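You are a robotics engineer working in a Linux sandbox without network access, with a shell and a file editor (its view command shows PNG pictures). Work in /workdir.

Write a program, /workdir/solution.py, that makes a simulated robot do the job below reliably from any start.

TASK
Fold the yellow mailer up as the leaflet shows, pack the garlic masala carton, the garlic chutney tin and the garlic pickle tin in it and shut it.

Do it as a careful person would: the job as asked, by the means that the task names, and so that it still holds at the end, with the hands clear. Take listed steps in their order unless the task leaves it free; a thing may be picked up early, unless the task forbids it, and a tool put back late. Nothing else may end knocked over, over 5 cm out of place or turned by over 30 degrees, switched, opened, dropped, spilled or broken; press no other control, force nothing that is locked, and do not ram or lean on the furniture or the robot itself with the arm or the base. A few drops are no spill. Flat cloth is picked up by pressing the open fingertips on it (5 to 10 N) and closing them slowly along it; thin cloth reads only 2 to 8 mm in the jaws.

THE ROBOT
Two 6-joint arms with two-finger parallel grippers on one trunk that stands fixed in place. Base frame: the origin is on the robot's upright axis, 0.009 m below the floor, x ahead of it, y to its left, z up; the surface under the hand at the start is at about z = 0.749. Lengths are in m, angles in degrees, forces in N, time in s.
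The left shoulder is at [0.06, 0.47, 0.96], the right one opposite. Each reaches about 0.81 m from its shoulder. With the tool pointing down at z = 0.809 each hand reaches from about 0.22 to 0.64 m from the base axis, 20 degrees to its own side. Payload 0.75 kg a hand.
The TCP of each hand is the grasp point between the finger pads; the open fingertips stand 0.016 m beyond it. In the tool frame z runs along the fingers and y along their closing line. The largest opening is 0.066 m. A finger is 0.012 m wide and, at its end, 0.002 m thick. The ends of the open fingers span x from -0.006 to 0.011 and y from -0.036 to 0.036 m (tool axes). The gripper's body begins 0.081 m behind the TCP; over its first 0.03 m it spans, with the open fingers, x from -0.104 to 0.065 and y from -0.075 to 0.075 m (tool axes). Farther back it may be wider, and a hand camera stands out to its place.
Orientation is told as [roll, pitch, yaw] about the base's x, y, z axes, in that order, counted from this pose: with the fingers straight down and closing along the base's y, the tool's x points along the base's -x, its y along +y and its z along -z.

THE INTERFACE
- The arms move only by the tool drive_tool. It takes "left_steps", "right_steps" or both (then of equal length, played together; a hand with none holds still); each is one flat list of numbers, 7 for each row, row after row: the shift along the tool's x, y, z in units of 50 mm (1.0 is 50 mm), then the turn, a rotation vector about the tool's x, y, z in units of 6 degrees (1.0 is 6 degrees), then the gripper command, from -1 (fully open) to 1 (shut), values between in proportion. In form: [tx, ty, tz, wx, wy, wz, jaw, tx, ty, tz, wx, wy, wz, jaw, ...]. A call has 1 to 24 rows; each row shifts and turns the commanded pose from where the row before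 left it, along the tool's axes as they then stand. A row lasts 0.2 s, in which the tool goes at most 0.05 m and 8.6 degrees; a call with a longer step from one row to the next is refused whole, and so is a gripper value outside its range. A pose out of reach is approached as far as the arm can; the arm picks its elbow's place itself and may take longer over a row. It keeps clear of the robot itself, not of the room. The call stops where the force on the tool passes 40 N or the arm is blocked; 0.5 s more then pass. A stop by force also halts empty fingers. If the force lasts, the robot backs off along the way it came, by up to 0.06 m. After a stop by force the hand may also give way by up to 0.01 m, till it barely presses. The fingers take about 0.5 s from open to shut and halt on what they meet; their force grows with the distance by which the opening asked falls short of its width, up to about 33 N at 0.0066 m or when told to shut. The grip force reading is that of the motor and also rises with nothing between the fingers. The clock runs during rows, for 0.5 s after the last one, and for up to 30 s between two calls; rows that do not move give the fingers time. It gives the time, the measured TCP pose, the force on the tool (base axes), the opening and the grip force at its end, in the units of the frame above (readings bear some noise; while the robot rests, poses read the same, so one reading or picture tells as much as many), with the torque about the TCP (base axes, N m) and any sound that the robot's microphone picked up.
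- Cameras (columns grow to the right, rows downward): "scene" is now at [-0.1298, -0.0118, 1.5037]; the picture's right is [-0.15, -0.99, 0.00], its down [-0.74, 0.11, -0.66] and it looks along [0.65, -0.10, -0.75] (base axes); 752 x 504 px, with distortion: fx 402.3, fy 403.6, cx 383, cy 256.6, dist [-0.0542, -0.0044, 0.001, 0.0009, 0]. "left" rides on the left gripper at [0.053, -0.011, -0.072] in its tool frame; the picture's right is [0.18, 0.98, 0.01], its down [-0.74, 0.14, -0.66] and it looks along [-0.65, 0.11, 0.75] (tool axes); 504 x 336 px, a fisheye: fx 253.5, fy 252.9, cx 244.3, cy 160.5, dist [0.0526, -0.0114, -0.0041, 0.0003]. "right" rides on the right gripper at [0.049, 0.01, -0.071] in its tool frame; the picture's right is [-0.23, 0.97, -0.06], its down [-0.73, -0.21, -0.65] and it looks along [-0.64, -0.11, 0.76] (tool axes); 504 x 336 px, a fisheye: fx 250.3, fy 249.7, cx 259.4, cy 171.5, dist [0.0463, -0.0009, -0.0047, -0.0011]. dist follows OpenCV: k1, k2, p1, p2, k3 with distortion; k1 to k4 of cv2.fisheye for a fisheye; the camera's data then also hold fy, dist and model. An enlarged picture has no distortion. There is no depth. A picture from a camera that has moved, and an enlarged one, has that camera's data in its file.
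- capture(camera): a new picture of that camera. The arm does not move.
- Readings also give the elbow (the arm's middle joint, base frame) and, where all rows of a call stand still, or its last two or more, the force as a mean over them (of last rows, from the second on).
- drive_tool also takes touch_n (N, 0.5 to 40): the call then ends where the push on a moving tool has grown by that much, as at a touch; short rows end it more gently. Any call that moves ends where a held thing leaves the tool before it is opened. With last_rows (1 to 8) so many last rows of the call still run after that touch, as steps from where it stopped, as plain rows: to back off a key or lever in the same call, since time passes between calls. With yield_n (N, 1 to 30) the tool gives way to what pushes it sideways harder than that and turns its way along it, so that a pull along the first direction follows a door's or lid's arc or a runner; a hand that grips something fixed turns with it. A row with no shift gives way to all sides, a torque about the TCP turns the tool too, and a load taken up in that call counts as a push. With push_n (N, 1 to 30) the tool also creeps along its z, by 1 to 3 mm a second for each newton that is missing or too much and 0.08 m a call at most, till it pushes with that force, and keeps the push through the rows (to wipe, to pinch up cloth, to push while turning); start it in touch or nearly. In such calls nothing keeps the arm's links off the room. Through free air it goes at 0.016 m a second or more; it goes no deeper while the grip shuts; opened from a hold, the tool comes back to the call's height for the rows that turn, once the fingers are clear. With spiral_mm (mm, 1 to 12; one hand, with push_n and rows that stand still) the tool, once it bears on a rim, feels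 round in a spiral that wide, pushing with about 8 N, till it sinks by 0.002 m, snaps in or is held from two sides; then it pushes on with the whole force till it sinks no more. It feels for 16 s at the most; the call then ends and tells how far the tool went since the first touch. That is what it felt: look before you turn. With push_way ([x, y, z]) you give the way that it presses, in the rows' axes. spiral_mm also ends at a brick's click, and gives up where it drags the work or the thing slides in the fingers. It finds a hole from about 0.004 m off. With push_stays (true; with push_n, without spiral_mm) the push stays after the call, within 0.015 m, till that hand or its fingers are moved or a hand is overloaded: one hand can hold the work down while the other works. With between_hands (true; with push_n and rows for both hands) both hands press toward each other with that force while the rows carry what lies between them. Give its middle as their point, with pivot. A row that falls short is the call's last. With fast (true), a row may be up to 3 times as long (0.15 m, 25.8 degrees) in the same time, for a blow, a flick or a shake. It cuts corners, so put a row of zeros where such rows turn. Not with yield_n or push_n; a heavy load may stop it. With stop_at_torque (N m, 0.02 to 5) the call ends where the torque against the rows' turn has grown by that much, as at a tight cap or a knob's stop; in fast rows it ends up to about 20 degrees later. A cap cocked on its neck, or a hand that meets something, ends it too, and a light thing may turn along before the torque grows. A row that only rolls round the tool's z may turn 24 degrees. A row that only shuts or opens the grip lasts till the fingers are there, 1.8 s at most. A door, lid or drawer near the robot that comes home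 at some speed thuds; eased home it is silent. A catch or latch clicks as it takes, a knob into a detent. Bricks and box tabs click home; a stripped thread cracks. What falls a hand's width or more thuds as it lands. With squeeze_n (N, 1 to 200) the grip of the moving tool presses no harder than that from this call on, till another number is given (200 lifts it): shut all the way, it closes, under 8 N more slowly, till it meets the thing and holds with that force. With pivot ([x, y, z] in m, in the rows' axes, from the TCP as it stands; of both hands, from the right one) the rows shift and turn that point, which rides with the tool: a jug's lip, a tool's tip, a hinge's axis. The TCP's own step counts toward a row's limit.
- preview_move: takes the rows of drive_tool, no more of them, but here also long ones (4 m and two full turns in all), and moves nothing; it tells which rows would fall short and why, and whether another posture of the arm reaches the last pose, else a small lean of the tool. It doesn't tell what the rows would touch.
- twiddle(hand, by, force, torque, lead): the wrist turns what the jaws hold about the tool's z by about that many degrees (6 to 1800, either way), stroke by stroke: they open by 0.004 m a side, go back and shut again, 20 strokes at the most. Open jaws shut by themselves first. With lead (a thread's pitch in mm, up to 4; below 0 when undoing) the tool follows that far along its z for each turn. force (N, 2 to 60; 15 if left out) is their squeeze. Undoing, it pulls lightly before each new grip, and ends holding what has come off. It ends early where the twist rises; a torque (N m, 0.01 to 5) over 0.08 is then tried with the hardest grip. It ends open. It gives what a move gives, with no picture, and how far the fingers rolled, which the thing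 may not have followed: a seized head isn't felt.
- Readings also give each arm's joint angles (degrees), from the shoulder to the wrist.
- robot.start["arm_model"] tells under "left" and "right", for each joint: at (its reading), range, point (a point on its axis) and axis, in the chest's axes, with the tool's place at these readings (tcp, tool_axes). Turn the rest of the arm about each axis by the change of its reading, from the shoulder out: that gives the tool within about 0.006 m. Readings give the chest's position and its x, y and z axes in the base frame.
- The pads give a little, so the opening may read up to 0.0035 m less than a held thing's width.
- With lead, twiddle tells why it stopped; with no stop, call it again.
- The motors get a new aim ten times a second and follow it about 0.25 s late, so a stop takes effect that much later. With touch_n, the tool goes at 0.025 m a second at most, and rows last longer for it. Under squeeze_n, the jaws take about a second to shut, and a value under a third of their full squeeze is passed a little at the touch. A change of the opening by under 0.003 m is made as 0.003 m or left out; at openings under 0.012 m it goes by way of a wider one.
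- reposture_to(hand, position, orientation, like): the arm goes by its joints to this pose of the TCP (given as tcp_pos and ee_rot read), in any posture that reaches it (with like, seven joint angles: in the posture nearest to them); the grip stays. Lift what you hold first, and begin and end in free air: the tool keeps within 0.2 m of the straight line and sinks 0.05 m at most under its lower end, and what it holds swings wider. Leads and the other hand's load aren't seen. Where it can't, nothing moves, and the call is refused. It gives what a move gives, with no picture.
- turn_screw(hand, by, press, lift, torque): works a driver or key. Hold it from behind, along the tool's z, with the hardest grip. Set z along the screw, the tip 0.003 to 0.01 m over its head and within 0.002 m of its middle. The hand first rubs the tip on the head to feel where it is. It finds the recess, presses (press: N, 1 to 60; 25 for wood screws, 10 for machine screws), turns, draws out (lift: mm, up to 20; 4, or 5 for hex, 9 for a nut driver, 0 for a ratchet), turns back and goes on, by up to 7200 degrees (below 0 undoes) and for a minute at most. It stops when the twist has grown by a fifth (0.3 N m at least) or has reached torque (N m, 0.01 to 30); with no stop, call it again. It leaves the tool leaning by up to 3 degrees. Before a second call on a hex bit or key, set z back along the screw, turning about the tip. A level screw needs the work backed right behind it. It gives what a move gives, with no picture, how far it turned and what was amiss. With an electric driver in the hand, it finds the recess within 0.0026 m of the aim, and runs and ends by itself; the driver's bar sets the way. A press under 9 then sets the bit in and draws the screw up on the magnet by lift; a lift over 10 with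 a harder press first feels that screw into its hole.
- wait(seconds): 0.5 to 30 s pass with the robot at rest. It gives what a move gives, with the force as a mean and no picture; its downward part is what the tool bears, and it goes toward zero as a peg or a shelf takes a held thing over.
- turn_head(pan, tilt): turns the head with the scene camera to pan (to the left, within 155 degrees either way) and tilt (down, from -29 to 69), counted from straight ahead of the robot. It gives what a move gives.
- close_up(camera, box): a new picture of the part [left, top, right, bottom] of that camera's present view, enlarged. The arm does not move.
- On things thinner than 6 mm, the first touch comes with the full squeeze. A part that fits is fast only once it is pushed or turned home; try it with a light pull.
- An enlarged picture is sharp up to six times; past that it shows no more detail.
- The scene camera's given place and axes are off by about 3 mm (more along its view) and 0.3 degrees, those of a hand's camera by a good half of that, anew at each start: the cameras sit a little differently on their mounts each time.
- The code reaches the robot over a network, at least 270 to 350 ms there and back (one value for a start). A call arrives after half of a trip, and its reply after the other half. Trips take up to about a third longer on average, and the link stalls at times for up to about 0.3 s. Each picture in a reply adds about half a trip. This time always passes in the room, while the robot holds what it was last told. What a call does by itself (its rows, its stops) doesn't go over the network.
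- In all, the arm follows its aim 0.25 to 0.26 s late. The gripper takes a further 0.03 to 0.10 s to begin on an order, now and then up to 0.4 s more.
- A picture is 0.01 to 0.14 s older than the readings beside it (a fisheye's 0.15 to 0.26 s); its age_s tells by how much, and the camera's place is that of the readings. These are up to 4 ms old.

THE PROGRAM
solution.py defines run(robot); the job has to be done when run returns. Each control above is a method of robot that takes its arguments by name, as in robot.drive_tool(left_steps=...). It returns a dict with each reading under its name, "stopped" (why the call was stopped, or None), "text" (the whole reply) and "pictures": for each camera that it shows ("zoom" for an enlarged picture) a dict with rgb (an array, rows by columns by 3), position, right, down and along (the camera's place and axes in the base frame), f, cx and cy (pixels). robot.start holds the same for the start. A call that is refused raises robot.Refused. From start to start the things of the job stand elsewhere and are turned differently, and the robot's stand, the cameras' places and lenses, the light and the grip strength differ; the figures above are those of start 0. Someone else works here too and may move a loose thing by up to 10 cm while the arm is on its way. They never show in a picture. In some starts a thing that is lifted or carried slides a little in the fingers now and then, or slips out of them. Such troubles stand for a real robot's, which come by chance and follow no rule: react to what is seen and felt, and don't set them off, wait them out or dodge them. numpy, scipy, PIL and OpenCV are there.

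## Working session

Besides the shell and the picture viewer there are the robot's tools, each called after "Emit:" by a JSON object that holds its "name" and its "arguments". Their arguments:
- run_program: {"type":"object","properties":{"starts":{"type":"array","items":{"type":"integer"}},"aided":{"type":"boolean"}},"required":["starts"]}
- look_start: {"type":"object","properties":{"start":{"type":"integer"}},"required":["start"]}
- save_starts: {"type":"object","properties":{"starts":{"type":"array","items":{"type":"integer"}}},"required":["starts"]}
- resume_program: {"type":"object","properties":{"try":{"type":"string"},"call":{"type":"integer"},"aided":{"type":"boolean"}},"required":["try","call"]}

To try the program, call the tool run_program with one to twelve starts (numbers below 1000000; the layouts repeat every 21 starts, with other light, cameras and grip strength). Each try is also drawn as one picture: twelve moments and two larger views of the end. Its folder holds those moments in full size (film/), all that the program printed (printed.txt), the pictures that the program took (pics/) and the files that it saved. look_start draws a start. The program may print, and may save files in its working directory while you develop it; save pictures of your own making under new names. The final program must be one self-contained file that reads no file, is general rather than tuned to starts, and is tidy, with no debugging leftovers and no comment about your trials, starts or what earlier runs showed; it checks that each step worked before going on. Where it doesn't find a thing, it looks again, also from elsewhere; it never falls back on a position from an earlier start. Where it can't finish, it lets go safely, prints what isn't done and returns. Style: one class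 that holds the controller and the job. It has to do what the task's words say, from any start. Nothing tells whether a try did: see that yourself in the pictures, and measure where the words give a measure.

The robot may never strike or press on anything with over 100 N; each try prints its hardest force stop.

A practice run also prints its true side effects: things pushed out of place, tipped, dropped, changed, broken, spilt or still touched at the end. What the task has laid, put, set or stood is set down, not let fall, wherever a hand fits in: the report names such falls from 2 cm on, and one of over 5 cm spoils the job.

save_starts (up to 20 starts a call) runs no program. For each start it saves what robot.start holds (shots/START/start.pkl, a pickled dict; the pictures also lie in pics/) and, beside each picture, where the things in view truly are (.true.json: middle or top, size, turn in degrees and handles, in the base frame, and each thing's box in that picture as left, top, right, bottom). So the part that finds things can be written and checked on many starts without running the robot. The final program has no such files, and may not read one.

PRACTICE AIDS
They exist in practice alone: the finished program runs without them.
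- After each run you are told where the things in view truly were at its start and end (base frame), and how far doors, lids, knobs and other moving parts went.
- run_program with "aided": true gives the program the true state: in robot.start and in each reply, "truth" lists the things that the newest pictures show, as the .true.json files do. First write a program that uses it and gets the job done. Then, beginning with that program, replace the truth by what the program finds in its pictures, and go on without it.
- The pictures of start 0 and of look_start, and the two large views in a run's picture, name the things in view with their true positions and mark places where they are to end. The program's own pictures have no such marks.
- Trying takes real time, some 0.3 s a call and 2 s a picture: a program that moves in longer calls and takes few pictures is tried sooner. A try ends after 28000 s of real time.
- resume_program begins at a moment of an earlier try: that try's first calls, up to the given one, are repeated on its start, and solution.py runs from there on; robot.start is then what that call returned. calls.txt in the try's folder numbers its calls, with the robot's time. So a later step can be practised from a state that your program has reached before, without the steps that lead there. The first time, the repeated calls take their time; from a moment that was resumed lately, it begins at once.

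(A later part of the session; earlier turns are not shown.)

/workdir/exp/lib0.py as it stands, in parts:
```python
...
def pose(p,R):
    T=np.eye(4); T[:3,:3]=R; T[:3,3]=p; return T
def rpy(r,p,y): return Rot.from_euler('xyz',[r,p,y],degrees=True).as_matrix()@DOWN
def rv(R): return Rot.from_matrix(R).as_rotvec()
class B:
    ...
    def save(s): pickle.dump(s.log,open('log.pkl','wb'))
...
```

Emit:
{"name": "run_program", "arguments": {"starts": [0], "aided": true}}

```text
start 0: the program ran to its end; ended at 69 s after 48 calls; force stops 0; side effects: none; picture: runs/003_start0/film.png
truly, at the start (base frame, m): yellow mailer middle [0.385, -0.125, 0.751], turned -104.0 degrees; garlic masala carton middle [0.431, -0.356, 0.758], turned 136.0 degrees; yellow mailer inside top [0.388, -0.126, 0.752], turned -104.0 degrees; garlic chutney tin middle [0.655, 0.153, 0.759], turned -22.0 degrees; garlic pickle tin middle [0.251, -0.498, 0.761], turned -156.0 degrees; yellow mailer left front ear middle [0.326, 0.017, 0.751], turned to -0.0 degrees (shut 90.0, open 0.0); yellow mailer front wall middle [0.295, -0.102, 0.751], turned to 0.0 degrees (shut 90.0, open 0.0); yellow mailer left outer wall middle [0.417, 0.001, 0.751], turned to 0.0 degrees (shut 90.0, open 0.0); yellow mailer right inner wall middle [0.335, -0.318, 0.751], turned to 0.0 degrees (shut 90.0, open 0.0); yellow mailer left wall top middle [0.425, 0.035, 0.751], turned to 0.0 degrees (shut 90.0, open 0.0); yellow mailer right wall top middle [0.344, -0.284, 0.751], turned to 0.0 degrees (shut 90.0, open 0.0); yellow mailer left inner wall middle [0.434, 0.068, 0.751], turned to 0.0 degrees (shut 90.0, open 0.0); yellow mailer right back ear middle [0.443, -0.266, 0.751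], turned to 0.0 degrees (shut 90.0, open 0.0); yellow mailer right outer wall middle [0.352, -0.251, 0.751], turned to 0.0 degrees (shut 90.0, open 0.0); yellow mailer right front ear middle [0.265, -0.221, 0.751], turned to -0.0 degrees (shut 90.0, open 0.0); yellow mailer left back ear middle [0.504, -0.029, 0.751], turned to 0.0 degrees (shut 90.0, open 0.0)
truly, at the end (base frame, m): yellow mailer middle [0.385, -0.125, 0.751], turned -104.0 degrees; garlic masala carton middle [0.431, -0.356, 0.758], turned 136.0 degrees; yellow mailer inside top [0.388, -0.126, 0.752], turned -104.0 degrees; garlic chutney tin middle [0.655, 0.153, 0.759], turned -22.0 degrees; garlic pickle tin middle [0.251, -0.498, 0.761], turned -156.0 degrees; yellow mailer left back ear middle [0.504, -0.029, 0.751], turned to 0.0 degrees (shut 90.0, open 0.0); yellow mailer back wall middle [0.475, -0.148, 0.751], turned to -0.0 degrees (shut 90.0, open 0.0); yellow mailer left outer wall middle [0.417, 0.001, 0.751], turned to 0.0 degrees (shut 90.0, open 0.0); yellow mailer left lid wing middle [0.591, -0.063, 0.751], turned to 0.0 degrees (shut 90.0, open 0.0); yellow mailer left wall top middle [0.425, 0.035, 0.751], turned to 0.0 degrees (shut 90.0, open 0.0); yellow mailer lid middle [0.563, -0.17, 0.751], turned to -0.0 degrees (shut 90.0, open 0.0); yellow mailer left inner wall middle [0.434, 0.068, 0.751], turned to 0.0 degrees (shut 90.0, open 0.0); yellow mailer left front ear middle [0.326, 0.017, 0.751], turned to -0.0 degrees (shut 90.0, open 0.0); yellow mailer front wall middle [0.295, -0.102, 0.751], turned to 0.0 degrees (shut 90.0, open 0.0); yellow mailer right back ear middle [0.443, -0.266, 0.751], turned to 0.0 degrees (shut 90.0, open 0.0); yellow mailer tuck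 flap middle [0.648, -0.192, 0.751], turned to -0.0 degrees (shut 90.0, open 0.0)
truly, parts that move: yellow mailer left front ear turns from 90 (shut) to 0 (open) degrees: -0 at the start, -0 to -0 on the way, -0 at the end; yellow mailer front wall turns from 90 (shut) to 0 (open) degrees: 0 at the start, 0 to 0 on the way, 0 at the end; yellow mailer left outer wall turns from 90 (shut) to 0 (open) degrees: 0 at the start, 0 to 0 on the way, 0 at the end; yellow mailer right inner wall turns from 90 (shut) to 0 (open) degrees: 0 at the start, 0 to 0 on the way, 0 at the end; yellow mailer left wall top turns from 90 (shut) to 0 (open) degrees: 0 at the start, 0 to 0 on the way, 0 at the end; yellow mailer right wall top turns from 90 (shut) to 0 (open) degrees: 0 at the start, 0 to 0 on the way, 0 at the end; yellow mailer left inner wall turns from 90 (shut) to 0 (open) degrees: 0 at the start, 0 to 0 on the way, 0 at the end; yellow mailer right back ear turns from 90 (shut) to 0 (open) degrees: 0 at the start, 0 to 0 on the way, 0 at the end
4, -0.5] w 0.066 q [40.3, 22.3, 0.0, 100.9, -0.5, 56.8, 40.6]
[0, 0, 0.002] right t=19.4 dp [ 0.4 -0.5 -3.5] dr [-0.5  0.  -0.1] F [-2.3, -0.5, -1.3] w 0.066 q [40.3, 22.3, 0.0, 100.9, -0.5, 57.1, 40.6]
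[0, 0, 0.002] right t=20.5 dp [-0.5 -1.3 -5.2] dr [-0.8  0.2  0. ] F [-2.9, -0.8, -3.1] w 0.066 q [40.3, 22.3, 0.0, 100.9, -0.5, 57.5, 40.5]
[0, 0, 0.002] right t=21.4 dp [-1.3 -2.1 -7. ] dr [-1.   0.5  0. ] F [0.0, -0.7, -4.4] w 0.066 q [40.3, 22.3, 0.0, 100.9, -0.5, 57.8, 40.5]
[0, 0, 0] right t=22.4 dp [-1.5 -2.2 -7. ] dr [-1.   0.5  0. ] F [-2.5, -1.7, -4.4] w 0.066 q [40.3, 22.3, 0.0, 100.9, -0.5, 57.8, 40.5]
right t=26.2 dp [-1.4 -2.2 -7. ] dr [-1.   0.5  0. ] F [-1.9, -2.1, -3.7] w 0.066 q [40.3, 22.3, 0.0, 100.9, -0.5, 57.8, 40.5]
real 15.540603160858154
right t=27.6 dp [ 0.  -2.9 -0.2] dr [-0.5 -0.2 -0. ] F [-7.0, -7.4, 1.0] w 0.066 q [46.8, 23.3, 0.0, 95.0, -0.6, 61.9, 47.0]
right t=29.7 dp [ 2.3 -0.3  3. ] dr [-0.2 -0.5  0.1] F [1.0, 1.5, 3.9] w 0.066 q [46.9, 30.5, 0.0, 97.7, -0.6, 51.7, 47.0]
right t=33.7 dp [ 1.3  0.5 -8. ] dr [-0.9  0.2 -0.1] F [8.6, 7.6, -6.1] w 0.066 q [40.3, 23.6, 0.0, 100.7, -0.6, 56.4, -35.3]
right t=36.1 dp [ 0.5  0.4 -6.2] dr [-1.   0.6  0.3] F [8.8, 5.3, -3.7] w 0.066 q [30.5, 15.4, 0.0, 120.3, 43.2, 30.7, -80.8]
right t=39.4 dp [ 0.8 -2.  -1. ] dr [-0.1 -0.3  0.2] F [-8.0, -8.1, 1.0] w 0.066 q [44.9, 32.5, 0.0, 86.3, -10.7, 78.6, -27.6]
right t=44.0 dp [-0.6 -0.8 -1.2] dr [-0.8 -0.2 -0.1] F [-9.2, -9.0, 0.9] w 0.066 q [39.6, 36.9, 0.0, 75.8, -0.8, 67.6, -126.0]
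right t=47.5 dp [ 24.  -35.2  -2.6] dr [ -0.7  -0.9 -31.9] F [-8.5, -10.3, 1.0] w 0.066 q [48.6, 39.5, 0.0, 71.4, -1.1, 69.4, -175.1]
right t=49.0 dp [43.6 65.2 -2.6] dr [ -14.    33.4 -131.9] F [-5.5, -6.7, 1.4] w 0.066 q [48.8, 39.5, 0.0, 71.4, -1.5, 69.4, -175.4]
right t=50.4 dp [ 43.5  65.2 -22.7] dr [   0.4   -1.8 -135.3] F [1.3, 1.8, 1.0] w 0.066 q [48.8, 39.5, 0.0, 71.4, -1.5, 69.4, -175.4]
right t=54.6 dp [213.3  -5.1 -63.6] dr [ -18.4   19.7 -122.3] F [-5.6, -10.9, 2.3] w 0.066 q [60.7, 67.7, 0.0, 17.8, -70.4, 105.7, -139.6]
right t=57.7 dp [212.4  -6.9 -77.4] dr [  43.4   38.5 -125.2] F [10.9, 18.6, -4.2] w 0.066 q [60.7, 67.4, 0.0, 21.5, -70.1, 105.3, -174.2]
right t=63.0 dp [212.5  -6.7 -74.5] dr [  42.8   38.3 -125.2] F [8.6, 14.7, -3.0] w 0.0 q [60.7, 67.5, 0.0, 20.7, -70.5, 105.5, -85.2]
right t=67.9 dp [212.5  -6.  -64.2] dr [  46.3   40.2 -124.5] F [-5.4, -13.3, 0.0] w 0.0 q [60.7, 67.1, 0.0, 19.2, -70.3, 105.7, -173.9]
real 49.41917419433594
```

```bash
cd /workdir; ls runs/*/ ; ls runs/003*/pics
```

```text
runs/002_start0/:
calls.txt
film
film.png
pics
printed.txt
solution.py

runs/003_start0/:
calls.txt
film
film.png
log.pkl
pics
printed.txt
solution.py
000_left.json
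000_left.png
000_right.json
000_right.png
000_scene.json
000_scene.png
025_right.json
025_right.png
027_right.json
027_right.png
030_right.json
030_right.png
032_right.json
032_right.png
035_right.json
035_right.png
037_right.json
037_right.png
040_right.json
040_right.png
042_right.json
042_right.png
044_right.json
044_right.png
047_zoom.json
047_zoom.png
048_zoom.json
048_zoom.png
050_zoom.json
050_zoom.png
051_zoom.json
051_zoom.png
054_zoom.json
054_zoom.png
056_zoom.json
056_zoom.png
058_right.json
058_right.png
```

```bash
cd /workdir; head -16 runs/003_start0/printed.txt | cut -c1-400; python3 -c "
import pickle
L=pickle.load(open('runs/003_start0/log.pkl','rb'))
for l in L:
    if l['tag']=='go' and 47<l['reply']['clock']<49.5: print(l['reply']['text'][-900:]); print()
"
```

```text
right t=0.9 dp [0.1 0.3 0. ] dr [0.1 0.  0.1] F [2.0, 0.3, 2.0] w 0.066 q [10.0, -4.3, 0.0, 104.5, 0.2, 80.6, 9.8]
right t=1.9 dp [0.1 0.3 0. ] dr [0.1 0.  0.1] F [2.6, 1.7, 1.6] w 0.066 q [10.0, -4.3, 0.0, 104.5, 0.2, 80.6, 9.8]
right t=2.9 dp [0.1 0.3 0. ] dr [0.1 0.  0.1] F [1.5, 1.1, 2.8] w 0.066 q [10.0, -4.3, 0.0, 104.5, 0.2, 80.6, 9.8]
dict_keys(['stopped', 'text', 'clock', 'left_tcp_pos', 'left_ee_rot', 'left_ft_force', 'left_mean force', 'left_ft_torque', 'left_gripper_width', 'left_grasp_force', 'left_joint angles', 'left_elbow', 'right_tcp_pos', 'right_ee_rot', 'right_ft_force', 'right_mean force', 'right_ft_torque', 'right_gripper_width', 'right_grasp_force', 'right_joint angles', 'right_elbow', "right joints allow a turn a
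right t=6.5 dp [-1.1 -3.4  0.5] dr [-0.8  0.3  0. ] F [-6.0, -6.5, 1.5] w 0.066 q [40.1, 22.1, 0.0, 101.4, -0.5, 57.3, 40.3]
[0, 0, 0] right t=7.5 dp [ 0.2 -2.3 -0.3] dr [-0.6  0.   0. ] F [-3.0, -2.0, 0.8] w 0.066 q [40.1, 22.2, 0.0, 101.3, -0.5, 56.9, 40.3]
[0.02, 0, 0] right t=8.9 dp [-0.2 -1.5  0.4] dr [-0.4 -0.2 -0.1] F [-8.2, -4.6, 0.8] w 0.066 q [38.5, 24.5, 0.0, 97.3, -0.5, 58.4, 38.8]
[-0.02, 0, 0] right t=10.3 dp [ 1.8 -2.  -7.2] dr [-1.1  0.6  0. ] F [10.1, 7.3, -4.0] w 0.066 q [40.0, 23.6, 0.0, 100.6, -0.5, 57.1, 40.2]
[0, 0.02, 0] right t=11.5 dp [ 1.  -3.1 -1. ] dr [-0.5 -0.2 -0. ] F [-6.9, -5.9, 1.2] w 0.066 q [42.0, 24.3, 0.0, 98.0, -0.5, 57.9, 42.2]
[0, -0.02, 0] right t=12.7 dp [ 0.  -0.4 -7.7] dr [-1.1  0.6 -0.1] F [8.6, 7.9, -3.4] w 0.066 q [40.3, 23.6, 0.0, 100.6, -0.5, 56.9, 40.7]
[0, 0, 0.02] right t=14.1 dp [ -2.2  -2.9 -11.8] dr [-1.3  0.9 -0.1] F [-0.4, 0.9, -7.3] w 0.066 q [40.3, 21.7, 0.0, 100.3, -0.5, 59.6, 40.6]
[0, 0, -0.02] right t=15.4 dp [2.2 1.3 3.2] dr [-0.2 -0.5 -0.1] F [0.8, 0.3, 3.7] w 0.066 q [40.3, 22.1, 0.0, 100.7, -0.5, 57.0, 40.6]
[0, 0, -0.002] right t=16.4 dp [1.8 0.9 2.8] dr [-0.2 -0.5 -0.1] F [1.6, 1.4, 4.9] w 0.066 q [40.3, 22.3, 0.0, 100.9, -0.5, 56.6, 40.6]
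[0, 0, 0.002] right t=17.4 dp [1.8 0.9 0.8] dr [-0.2 -0.5 -0.1] F [-1.9, -1.5, 0.2] w 0.066 q [40.3, 22.3, 0.0, 100.9, -0.5, 56.6, 40.6]
[0, 0, 0.002] right t=18.4 dp [ 1.2  0.3 -1.2] dr [-0.3 -0.3 -0.1] F [0.1, 0.4, -0.5] w 0.066 q [40.3, 22.3, 0.0, 100.9, -0.5, 56.8, 40.6]
[0, 0, 0.002] right t=19.4 dp [ 0.4 -0.5 -3.5] dr [-0.5  0.  -0.1] F [-2.3, -0.5, -1.3] w 0.066 q [40.3, 22.3, 0.0, 100.9, -0.5, 57.1, 40.6]
.3996, 0.9983]
left_ee_rot: [-0.9, 0.2, 0.0]
left_ft_force: [7.5, -2.7, 0.1]
left_ft_torque: [0.03, -0.34, 0.0]
left_gripper_width: 0.066
left_grasp_force: 0.1
left_joint angles: [15.6, -19.2, 0.0, 121.8, 0.9, 77.4, 15.3]
left_elbow: [0.0189, 0.4811, 1.2629]
right_tcp_pos: [0.404, -0.0852, 0.8474]
right_ee_rot: [1.1, -0.2, -135.9]
right_ft_force: [-8.5, -10.3, 1.0]
right_ft_torque: [0.14, 0.0, -0.03]
right_gripper_width: 0.066
right_grasp_force: 0.0
right_joint angles: [48.6, 39.5, 0.0, 71.4, -1.1, 69.4, -175.1]
right_elbow: [0.2159, -0.292, 1.154]
right hand out of reach, approached as far as the arm can: row 11 (row 11: joint 6 at its end (1 is at the shoulder); short by 0.006 m and 6.0 degrees)
right joints allow a turn about the tool's z of: [350.0, 0.0]
chest position: [-0.0002, 0.0, 0.9604]
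chest axes: [[1.0, 0.0, 0.0], [0.0, 1.0, 0.0], [0.0, 0.0, 1.0]]
head pan, tilt: [-8.7, 48.8]

3996, 0.9983]
left_ee_rot: [-0.9, 0.2, 0.0]
left_ft_force: [8.2, -2.7, 0.2]
left_ft_torque: [0.01, -0.31, 0.02]
left_gripper_width: 0.066
left_grasp_force: 0.2
left_joint angles: [15.6, -19.2, 0.0, 121.8, 0.9, 77.4, 15.3]
left_elbow: [0.0189, 0.4811, 1.2629]
right_tcp_pos: [0.4036, -0.0848, 0.8474]
right_ee_rot: [1.5, -0.2, -135.3]
right_ft_force: [-5.5, -6.7, 1.4]
right_ft_torque: [0.25, -0.14, -0.07]
right_gripper_width: 0.066
right_grasp_force: 0.0
right_joint angles: [48.8, 39.5, 0.0, 71.4, -1.5, 69.4, -175.4]
right_elbow: [0.2159, -0.292, 1.154]
right hand out of reach, approached as far as the arm can: row 1 (row 1: joint 6 at its end (1 is at the shoulder); short by 0.005 m and 5.0 degrees)
right joints allow a turn about the tool's z of: [350.0, 0.0]
chest position: [-0.0002, 0.0, 0.9604]
chest axes: [[1.0, 0.0, 0.0], [0.0, 1.0, 0.0], [0.0, 0.0, 1.0]]
head pan, tilt: [-8.7, 48.8]
```

```bash
cd /workdir; cat > tools/mont.py <<'E'
import sys
from PIL import Image, ImageDraw
# usage: mont.py out cols width files...
out,cols,w=sys.argv[1],int(sys.argv[2]),int(sys.argv[3]); fs=sys.argv[4:]
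ims=[Image.open(f).convert('RGB') for f in fs]
h=int(w*ims[0].height/ims[0].width)
M=Image.new('RGB',(cols*w,h*((len(ims)+cols-1)//cols)))
for i,(im,f) in enumerate(zip(ims,fs)):
    im=im.resize((w,h),Image.LANCZOS); ImageDraw.Draw(im).text((3,3),f.split('/')[-1][:-4],fill=(255,255,255))
    M.paste(im,(i%cols*w,i//cols*h))
M.save(out)
E
python3 tools/mont.py v/a.png 3 504 runs/003_start0/pics/0{25,27,30,32,35,58}_right.png
```

```text
(no output)
```

View /workdir/v/a.png

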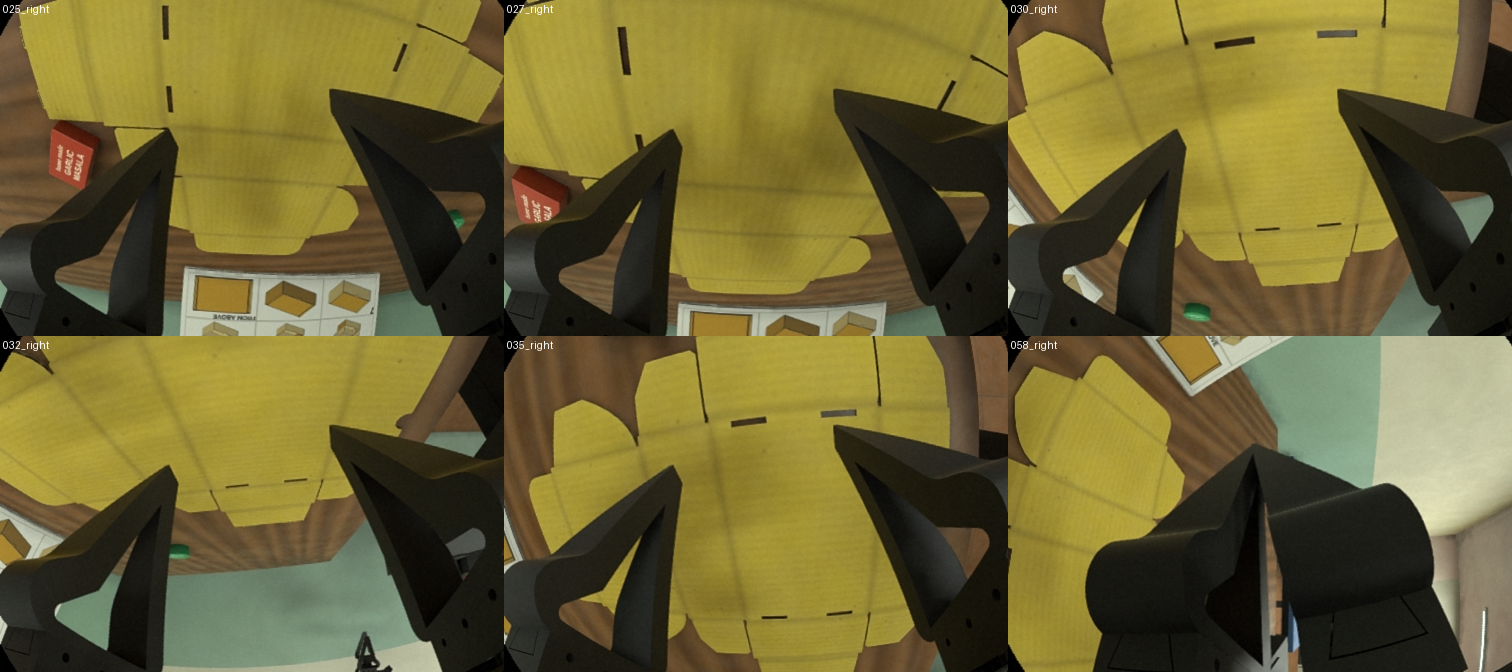

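```bash
cd /workdir; cat > tools/kin.py <<'E'
import numpy as np
from scipy.spatial.transform import Rotation as Rot
SIDE={'left':1,'right':-1}
def rot(ax,a):
    c,s=np.cos(np.radians(a)),np.sin(np.radians(a))
    return np.array({'x':[[1,0,0],[0,c,-s],[0,s,c]],'y':[[c,0,s],[0,1,0],[-s,0,c]],'z':[[c,-s,0],[s,c,0],[0,0,1]]}[ax])
UP=np.array([0.05955,0,0.3]); L3=0.1997
def fk(h,q,sz=0.9604):
    s=-SIDE[h]; R=rot('z',s*q[0])@rot('y',q[1]); p=np.array([0.0598,0.47*SIDE[h],sz])+R@UP
    R=R@rot('y',q[2]); p=p+R[:,2]*0.3
    R=R@rot('z',s*q[3])@rot('y',q[4])@rot('z',s*q[5]); T=np.eye(4); T[:3,:3]=R; T[:3,3]=p+R[:,2]*L3; return T
def ik(h,T,sz=0.9604):
    s=-SIDE[h]; w=T[:3,3]-T[:3,2]*L3-[0.0598,0.47*SIDE[h],sz]
    a=np.degrees(np.arctan2(w[1],w[0])); r=np.hypot(w[0],w[1]); d=np.hypot(r,w[2]); l1=np.linalg.norm(UP); l2=.3
    b=np.degrees(np.arctan2(r,w[2])); u=b-np.degrees(np.arccos(np.clip((l1*l1+d*d-l2*l2)/(2*l1*d),-1,1))); f=b+np.degrees(np.arccos(np.clip((l2*l2+d*d-l1*l1)/(2*l2*d),-1,1)))
    q2=u-np.degrees(np.arctan2(UP[0],UP[2])); M=(rot('z',a)@rot('y',f)).T@T[:3,:3]
    return np.array([s*a,q2,f-q2,s*np.degrees(np.arctan2(M[1,2],M[0,2])),np.degrees(np.arccos(M[2,2])),s*np.degrees(np.arctan2(M[2,1],-M[2,0]))])
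E
python3 -c "
import sys; sys.path[:0]=['tools','exp']
from kin import *; from lib0 import *
np.set_printoptions(precision=2,suppress=True,linewidth=200)
for s in range(0,20,4):
    d=pickle.load(open(f'shots/{s}/start.pkl','rb'))
    for h in SIDE:
        m=d['arm_model'][h]; q=np.delete(m['at'],2); T=fk(h,q,d['chest position'][2]); print(s,h,d['chest position'],(T[:3,3]-d[h+'_tcp_pos'])*1000,np.degrees(rv(T[:3,:3]@np.array(m['tool_axes']))), d['pictures']['scene']['position'])
L=pickle.load(open('runs/003_start0/log.pkl','rb')); qp=0
for l in L[:32]:
    if l['tag'] in('go','wait'):
        r=l['reply']; q=np.delete(r['right_joint angles'],2); M=pose(r['right_tcp_pos'],rpy(*r['right_ee_rot'])); qc=ik('right',l['cmd']['right'])
        print(r['clock'],(fk('right',q)[:3,3]-M[:3,3])*1000,'q-qc',ik('right',M)-qc,'dq',np.round(qc-qp,1)); qp=qc
"
cat > tools/rect.py <<'E'
import json,sys,cv2,numpy as np
c=json.load(open('runs/002_start0/pics/006_zoom.json')); im=cv2.imread('runs/002_start0/pics/006_zoom.png')
a=np.radians(-14.25); k=2.6
ys,xs=np.meshgrid(np.arange(250,-250,-1/k),np.arange(320,-140,-1/k))
P=np.stack([0.3847+(np.cos(a)*xs-np.sin(a)*ys)/1e3,-0.1245+(np.sin(a)*xs+np.cos(a)*ys)/1e3,0*xs+0.752],-1)-c['position']
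u=c['cx']+c['f']*(P@c['right'])/(P@c['along']); v=c['cy']+c['f']*(P@c['down'])/(P@c['along'])
o=cv2.remap(im,u.astype('f4'),v.astype('f4'),cv2.INTER_CUBIC)
m=(o[...,1].astype(float)/(o[...,2]+1.)>0.7)&(o[...,1]>70)&(o[...,2]>80)&(o[...,0]<60)
cs,_=cv2.findContours(m.astype('u1'),cv2.RETR_CCOMP,cv2.CHAIN_APPROX_NONE)
for cc in cs:
    if cv2.contourArea(cc)>200:
        p=cv2.approxPolyDP(cc,1.6,True)[:,0]; print([(round(320-int(b)/k,1),round(250-int(a_)/k,1)) for a_,b in p])
cv2.imwrite('v/a.png',np.clip(o*1.6,0,255))
E
python3 tools/rect.py
```

```text
0 left [-0.0002, 0.0, 0.9604] [-0.19 -0.03  0.48] [ 0.    0.05 -0.04] [-0.13 -0.01  1.5 ]
0 right [-0.0002, 0.0, 0.9604] [-0.21 -0.06  0.27] [-0.    0.04  0.04] [-0.13 -0.01  1.5 ]
4 left [-0.0001, 0.0, 0.9599] [-0.26 -0.   -0.12] [ 0.    0.06 -0.04] [-0.15  0.01  1.49]
4 right [-0.0001, 0.0, 0.9599] [-0.31  0.1  -0.03] [-0.    0.05  0.04] [-0.15  0.01  1.49]
8 left [-0.0001, -0.0001, 0.9599] [-0.2   0.16 -0.07] [ 0.    0.05 -0.05] [-0.13  0.    1.51]
8 right [-0.0001, -0.0001, 0.9599] [-0.02  0.24 -0.1 ] [0.   0.05 0.04] [-0.13  0.    1.51]
12 left [-0.0001, -0.0, 0.9601] [-0.49  0.12  0.36] [-0.01  0.05 -0.04] [-0.13 -0.01  1.5 ]
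12 right [-0.0001, -0.0, 0.9601] [-0.32  0.06  0.27] [0.01 0.04 0.05] [-0.13 -0.01  1.5 ]
16 left [-0.0, -0.0001, 0.9599] [-0.24  0.33 -0.09] [ 0.    0.05 -0.04] [-0.13  0.01  1.5 ]
16 right [-0.0, -0.0001, 0.9599] [-0.31  0.08 -0.17] [-0.01  0.05  0.05] [-0.13  0.01  1.5 ]
0.9 [-0.16 -0.23  0.32] q-qc [-0.01  0.02 -0.02  0.1  -0.01 -0.13] dq [ 10.   -4.3 104.5   0.1  80.5   9.9]
1.9 [-0.16 -0.23  0.32] q-qc [-0.01  0.02 -0.02  0.1  -0.01 -0.13] dq [0. 0. 0. 0. 0. 0.]
2.9 [-0.16 -0.23  0.32] q-qc [-0.01  0.02 -0.02  0.1  -0.01 -0.13] dq [0. 0. 0. 0. 0. 0.]
6.5 [-0.39 -0.14  0.2 ] q-qc [-0.06 -0.12  0.09 -0.5   0.78  0.21] dq [ 30.1  26.6  -3.3  -0.1 -24.1  30.2]
7.5 [-0.29 -0.05  0.69] q-qc [-0.04  0.04  0.01 -0.55  0.34  0.26] dq [0. 0. 0. 0. 0. 0.]
8.9 [-0.31 -0.19  0.51] q-qc [ 0.06 -0.16  0.19 -0.51  0.07  0.43] dq [-1.7  2.4 -4.1  0.   1.7 -1.7]
10.3 [-0.65 -0.26  0.4 ] q-qc [-0.15  1.4  -0.71 -0.55  0.47  0.15] dq [ 1.7 -2.4  4.1  0.  -1.7  1.7]
11.5 [-0.2   0.14  0.32] q-qc [-0.16 -0.01  0.24 -0.6  -0.05  0.16] dq [ 2.   2.1 -3.5  0.   1.4  2. ]
12.7 [0.28 0.27 0.89] q-qc [ 0.17  1.4  -0.59 -0.54  0.36  0.56] dq [-2.  -2.1  3.5  0.  -1.4 -2. ]
14.1 [-0.45  0.23  0.33] q-qc [ 0.09  1.44  0.3  -0.47 -0.21  0.42] dq [ 0.  -2.  -1.2  0.   3.2 -0. ]
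15.4 [-0.44 -0.17  0.55] q-qc [ 0.17 -0.07 -0.61 -0.57  0.43  0.58] dq [ 0.   2.   1.2  0.  -3.2  0. ]
16.4 [-0.23  0.07  0.6 ] q-qc [ 0.16 -0.12 -0.44 -0.57  0.31  0.58] dq [ 0.   0.2  0.1  0.  -0.3 -0. ]
17.4 [-0.23  0.07  0.6 ] q-qc [ 0.16  0.09 -0.33 -0.57 -0.01  0.58] dq [ 0.  -0.2 -0.1  0.   0.3  0. ]
18.4 [-0.16  0.22  0.6 ] q-qc [ 0.13  0.28 -0.19 -0.51 -0.12  0.51] dq [ 0.  -0.2 -0.1  0.   0.3 -0. ]
19.4 [-0.16  0.34  0.91] q-qc [ 0.09  0.53 -0.09 -0.45 -0.12  0.44] dq [ 0.  -0.2 -0.1  0.   0.3  0. ]
20.5 [-0.32  0.23  0.62] q-qc [ 0.14  0.71  0.01 -0.57 -0.05  0.45] dq [ 0.  -0.2 -0.1  0.   0.3  0. ]
21.4 [-0.31  0.35  0.43] q-qc [ 0.11  0.91  0.09 -0.52  0.03  0.38] dq [ 0.  -0.2 -0.1  0.   0.3 -0. ]
22.4 [-0.11  0.45  0.43] q-qc [ 0.11  0.87  0.15 -0.52  0.01  0.39] dq [0. 0. 0. 0. 0. 0.]
26.2 [-0.21  0.45  0.43] q-qc [ 0.1   0.89  0.13 -0.52  0.02  0.38] dq [0. 0. 0. 0. 0. 0.]
27.6 [0.16 0.06 0.66] q-qc [-0.04 -0.2   0.38 -0.55  0.05  0.23] dq [ 6.7  2.1 -6.1  0.   4.   6.7]
29.7 [-0.88  0.22  0.45] q-qc [-0.02 -0.25 -0.26 -0.64  0.32  0.28] dq [  0.    7.3   3.3   0.  -10.5   0. ]
33.7 [-0.   -0.13  0.73] q-qc [ 0.19  1.44 -0.59 -0.63 -0.12  0.64] dq [ -6.7  -8.6   3.3   0.    5.2 -82.7]
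36.1 [ 0.02 -0.48  0.51] q-qc [ 0.23  1.18 -0.76 -1.54  0.19  1.3 ] dq [ -9.8  -7.9  19.7  44.8 -25.9 -46.2]
39.4 [-0.51  0.06  0.32] q-qc [-0.12 -0.15  0.5  -0.35 -0.51 -0.08] dq [ 14.6  18.4 -35.2 -55.1  48.5  54.6]
44.0 [-0.03 -0.26  0.3 ] q-qc [ 0.26  0.13  0.02 -0.8   0.18  0.67] dq [ -5.6   4.2 -10.1  10.3 -11.6 -99.1]
[(297.3, -67.7), (299.2, -58.8), (298.8, -50.8), (299.6, -47.7), (298.8, -43.5), (298.8, 62.3), (297.3, 70.0), (292.7, 76.9), (285.0, 82.3), (275.4, 83.8), (262.7, 83.5), (259.2, 82.3), (256.9, 82.3), (256.9, 83.1), (260.8, 83.5), (255.4, 83.8), (255.8, 82.7), (250.0, 82.3), (250.8, 83.5), (253.5, 83.5), (242.7, 83.5), (241.5, 88.8), (235.4, 88.8), (216.9, 141.5), (215.0, 141.9), (216.9, 141.2), (216.9, 137.7), (215.4, 140.8), (211.9, 140.4), (212.3, 141.5), (214.2, 141.5), (210.8, 141.9), (210.8, 140.8), (189.2, 140.4), (189.6, 141.5), (191.5, 141.5), (183.1, 141.9), (184.2, 141.5), (183.8, 140.8), (175.8, 140.4), (160.8, 131.5), (146.9, 121.2), (146.2, 121.9), (137.7, 113.8), (145.0, 120.8), (145.8, 120.0), (137.7, 112.3), (133.8, 107.3), (129.2, 98.5), (128.5, 94.6), (127.3, 94.2), (127.3, 96.9), (128.8, 99.2), (127.3, 96.9), (126.2, 88.8), (123.8, 88.1), (122.7, 90.8), (123.1, 95.4), (120.8, 96.5), (118.8, 128.1), (105.8, 151.9), (104.2, 152.7), (105.8, 151.9), (105.4, 150.0), (104.2, 151.5), (100.0, 151.9), (82.3, 151.5), (82.7, 152.7), (90.0, 152.7), (81.5, 152.7), (81.9, 151.9), (68.5, 151.5), (65.0, 148.1), (65.4, 110.8), (64.6, 108.5), (63.8, 109.6), (63.5, 121.5), (63.8, 107.7), (65.0, 105.8), (64.6, 96.5), (63.5, 96.5), (63.5, 103.1), (63.5, 96.2), (62.7, 95.4), (60.0, 96.9), (61.2, 103.5), (60.8, 101.9), (59.6, 101.5), (60.4, 103.8), (60.0, 107.7), (61.2, 108.5), (61.5, 104.2), (61.9, 110.4), (60.8, 109.2), (60.0, 115.8), (60.8, 118.1), (60.0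, 126.9), (60.0, 150.4), (60.8, 151.5), (60.0, 156.2), (60.4, 158.8), (61.2, 158.8), (61.9, 152.3), (61.5, 162.3), (59.2, 161.9), (56.9, 163.1), (57.3, 176.9), (55.4, 210.8), (56.9, 170.0), (55.8, 171.2), (53.8, 201.5), (54.2, 208.5), (53.1, 221.5), (53.8, 221.9), (54.6, 220.8), (55.0, 212.3), (54.6, 227.7), (54.6, 222.7), (53.8, 222.3), (53.5, 227.7), (51.2, 228.5), (54.2, 229.2), (43.8, 229.2), (44.6, 228.5), (43.5, 228.1), (40.8, 232.3), (38.8, 232.3), (40.8, 232.3), (42.7, 229.6), (42.3, 228.8), (41.2, 229.2), (40.4, 231.2), (37.3, 228.8), (23.5, 228.8), (21.9, 229.6), (21.9, 231.2), (20.0, 228.8), (19.6, 229.6), (16.2, 227.7), (8.5, 227.7), (8.5, 228.8), (6.5, 227.7), (-6.9, 227.7), (-7.3, 228.5), (-5.8, 228.8), (-10.0, 229.2), (-8.1, 228.8), (-8.1, 228.1), (-14.2, 227.7), (-13.8, 228.8), (-11.2, 228.8), (-14.6, 228.8), (-15.8, 227.7), (-19.6, 227.7), (-21.5, 228.5), (-22.7, 231.2), (-21.9, 228.5), (-24.2, 231.2), (-24.6, 229.6), (-26.2, 228.8), (-42.3, 228.8), (-42.7, 229.6), (-41.2, 230.0), (-42.7, 230.8), (-45.8, 227.7), (-50.4, 227.7), (-50.8, 228.5), (-45.0, 229.2), (-55.4, 228.8), (-53.5, 228.5), (-55.8, 226.9), (-55.8, 211.2), (-56.5, 210.0), (-58.5, 165.8), (-59.6, 167.3), (-59.2, 173.5), (-59.6, 162.3), (-64.2, 161.9), (-65.4, 160.8), (-64.6, 161.5), (-63.5, 160.8), (-63.5, 161.9), (-62.3, 161.5), (-61.9, 153.1), (-62.7, 151.5), (-61.9, 127.3), (-62.7, 108.1), (-61.9, 101.5), (-63.1, 101.9), (-61.9, 98.8), (-63.1, 98.1), (-63.1, 95.8), (-65.8, 96.2), (-65.4, 97.7), (-65.8, 99.2), (-66.5, 98.8), (-66.9, 148.5), (-70.8, 151.9), (-69.2, 152.3), (-67.3, 150.4), (-69.2, 152.3), (-74.6, 151.2), (-106.5, 151.2), (-119.6, 127.3), (-121.5, 97.3), (-122.3, 96.9), (-122.7, 98.1), (-122.7, 96.2), (-125.0, 95.0), (-124.6, 86.9), (-124.6, 94.2), (-123.8, 94.2), (-123.1,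 46.5), (-124.2, 27.3), (-123.5, 27.7), (-123.1, 23.8), (-123.5, 21.9), (-124.2, 21.9), (-124.2, 25.8), (-124.2, 21.2), (-123.5, 20.8), (-123.1, 15.8), (-123.8, 13.5), (-123.1, 11.9), (-123.8, 11.5), (-120.0, 11.5), (-120.8, 10.8), (-119.6, 10.4), (-118.8, 11.2), (-118.1, 9.2), (-117.7, 10.4), (-115.8, 6.9), (-115.4, 7.7), (-114.6, 6.9), (-113.8, 2.3), (-113.5, 4.2), (-112.7, 1.5), (-113.5, 1.5), (-112.7, -0.8), (-113.8, -0.8), (-113.1, -2.3), (-114.2, -2.3), (-115.0, -5.0), (-118.8, -8.8), (-120.4, -9.2), (-120.0, -10.0), (-123.5, -10.0), (-123.1, -15.4), (-124.2, -14.6), (-124.2, -11.5), (-123.1, -21.2), (-123.8, -22.3), (-124.2, -21.5), (-124.2, -24.2), (-123.5, -24.2), (-124.2, -36.5), (-123.8, -33.5), (-123.1, -39.6), (-124.2, -38.5), (-124.2, -43.5), (-123.8, -40.8), (-123.1, -46.2), (-123.8, -46.2), (-124.2, -44.2), (-124.2, -50.0), (-123.8, -47.3), (-123.1, -53.1), (-123.8, -52.3), (-124.2, -57.3), (-124.2, -55.8), (-123.1, -55.8), (-123.1, -68.5), (-124.2, -68.8), (-124.2, -73.5), (-124.2, -71.5), (-123.1, -72.3), (-123.1, -77.3), (-124.2, -75.8), (-124.2, -80.8), (-124.2, -77.7), (-123.5, -77.7), (-123.1, -83.5), (-124.2, -83.1), (-124.2, -86.9), (-124.2, -85.4), (-123.1, -85.4), (-123.1, -92.3), (-124.2, -91.5), (-124.2, -88.8), (-124.2, -93.8), (-123.1, -93.8), (-124.2, -94.6), (-123.1, -94.2), (-121.9, -95.4), (-121.9, -98.1), (-121.9, -95.4), (-120.8, -96.9), (-120.0, -109.2), (-121.2, -108.8), (-121.9, -100.0), (-118.8, -126.5), (-119.6, -126.5), (-118.8, -127.7), (-118.1, -127.3), (-116.9, -129.2), (-117.3, -130.0), (-118.1, -129.2), (-116.2, -130.4), (-112.3, -137.7), (-112.7, -138.5), (-113.5, -137.3), (-113.1, -138.5), (-111.5, -138.8), (-108.1, -145.0), (-108.1, -146.2), (-108.8, -146.2), (-107.7, -146.2), (-105.0, -150.0), (-75.8, -150.8), (-90.4, -150.8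), (-91.9, -149.6), (-69.2, -149.6), (-66.2, -146.5), (-65.8, -141.5), (-66.2, -96.5), (-65.0, -96.9), (-65.0, -104.2), (-65.4, -95.0), (-64.6, -94.2), (-62.3, -94.6), (-62.7, -96.2), (-61.2, -98.5), (-61.2, -113.8), (-61.9, -115.0), (-61.2, -120.8), (-61.9, -123.1), (-61.2, -153.8), (-61.9, -156.2), (-61.5, -159.6), (-59.6, -160.0), (-62.7, -160.4), (-62.7, -158.8), (-63.8, -160.0), (-58.8, -160.4), (-58.8, -165.4), (-58.5, -163.8), (-57.7, -164.6), (-55.0, -201.2), (-54.2, -226.2), (-44.6, -225.8), (-43.8, -226.5), (-45.4, -227.3), (-44.6, -226.9), (-42.3, -230.0), (-44.2, -227.3), (-43.8, -226.5), (-41.9, -227.7), (-40.4, -226.9), (-23.5, -226.9), (-23.1, -227.7), (-24.2, -228.1), (-23.1, -229.2), (-20.0, -225.8), (20.0, -225.8), (22.3, -227.3), (36.9, -226.5), (40.8, -226.9), (41.5, -227.7), (40.8, -228.1), (44.2, -225.8), (53.8, -226.2), (54.6, -221.5), (55.8, -226.2), (52.7, -226.9), (55.8, -226.5), (55.8, -211.5), (57.3, -190.4), (56.9, -195.4), (55.8, -194.2), (56.5, -168.5), (57.7, -168.8), (58.1, -172.7), (57.3, -174.2), (58.1, -178.8), (57.3, -179.6), (57.3, -189.2), (58.1, -178.8), (57.7, -161.5), (59.2, -160.0), (61.2, -160.4), (58.1, -159.6), (58.5, -158.8), (60.8, -158.8), (61.2, -102.3), (59.6, -98.5), (60.0, -94.2), (60.8, -94.6), (61.9, -101.5), (60.8, -94.2), (64.2, -94.2), (63.8, -97.7), (64.6, -94.2), (65.8, -94.6), (66.2, -146.5), (69.6, -149.2), (104.6, -149.2), (117.7, -125.8), (118.8, -116.9), (119.2, -96.5), (120.8, -94.2), (121.2, -95.0), (123.8, -92.7), (123.5, -86.5), (124.2, -85.8), (126.5, -86.2), (127.3, -90.8), (126.9, -86.5), (128.1, -86.5), (131.5, -98.8), (134.2, -103.8), (140.4, -111.5), (150.0, -120.4), (174.2, -136.2), (178.1, -137.7), (215.0, -137.7), (216.5, -136.9), (219.2, -127.3), (221.2, -124.2), (223.1, -116.2), (230.4, -97.3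), (230.4, -95.0), (231.9, -92.3), (233.1, -93.1), (230.8, -99.2), (231.9, -98.5), (236.2, -85.8), (241.5, -85.8), (242.7, -84.6), (242.3, -81.2), (243.5, -80.0), (274.2, -80.4), (245.0, -80.4), (245.4, -79.2), (279.6, -78.8), (286.2, -76.9), (292.3, -71.9), (293.1, -73.1), (285.0, -78.8), (277.3, -80.0), (285.0, -78.8), (293.1, -73.5)]
[(-20.0, 94.2), (-20.0, 89.6), (-20.8, 88.8), (-23.1, 88.8), (-21.9, 90.0), (-24.6, 90.0), (-23.1, 89.6), (-23.8, 88.8), (-44.6, 88.8), (-46.2, 90.0), (-46.2, 92.3), (-46.2, 90.0), (-47.3, 90.0), (-47.3, 93.5), (-46.2, 93.1), (-46.2, 94.2), (-44.2, 94.6), (-45.0, 95.0), (-43.8, 95.8), (-39.6, 95.8), (-39.6, 95.0), (-38.5, 95.8), (-20.8, 95.8), (-20.8, 95.0), (-23.5, 95.0)]
[(-19.2, -87.7), (-20.0, -92.7), (-43.1, -92.7), (-20.4, -92.7), (-20.0, -93.8), (-45.0, -93.8), (-45.0, -93.1), (-43.8, -93.1), (-45.8, -92.3), (-45.4, -89.2), (-45.8, -92.7), (-46.9, -92.7), (-46.2, -87.7), (-45.4, -88.5), (-33.8, -88.1), (-45.4, -88.1), (-45.0, -86.9), (-20.0, -86.9)]
[(45.0, -88.5), (45.0, -91.9), (44.2, -92.7), (22.3, -92.7), (44.6, -92.7), (43.8, -93.8), (19.6, -93.8), (20.0, -92.7), (21.5, -92.7), (19.2, -92.7), (18.8, -90.0), (18.5, -92.7), (17.3, -91.9), (18.5, -87.7), (37.3, -87.7), (23.5, -88.1), (19.2, -87.7), (19.6, -86.5), (44.2, -86.5), (43.8, -87.7), (42.7, -87.7)]
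[(45.8, 92.3), (45.0, 90.4), (44.6, 92.7), (44.2, 90.0), (35.0, 90.0), (42.3, 90.0), (42.3, 89.2), (19.6, 88.8), (19.2, 90.0), (21.2, 90.0), (18.1, 90.4), (18.1, 94.2), (18.8, 95.0), (24.2, 95.0), (19.6, 95.0), (21.2, 96.2), (28.1, 96.2), (27.7, 95.0), (32.7, 96.2), (43.8, 96.2), (43.5, 95.0), (36.2, 95.0), (43.8, 95.0), (45.4, 94.2)]
[(298.8, -58.8), (297.7, -58.5), (297.3, -55.8), (297.7, -41.2), (296.9, -31.9), (297.7, -27.3), (296.9, -21.2), (297.7, -20.4), (298.8, -22.7)][ WARN:0@0.218] global loadsave.cpp:1063 imwrite_ Unsupported depth image for selected encoder is fallbacked to CV_8U.
```

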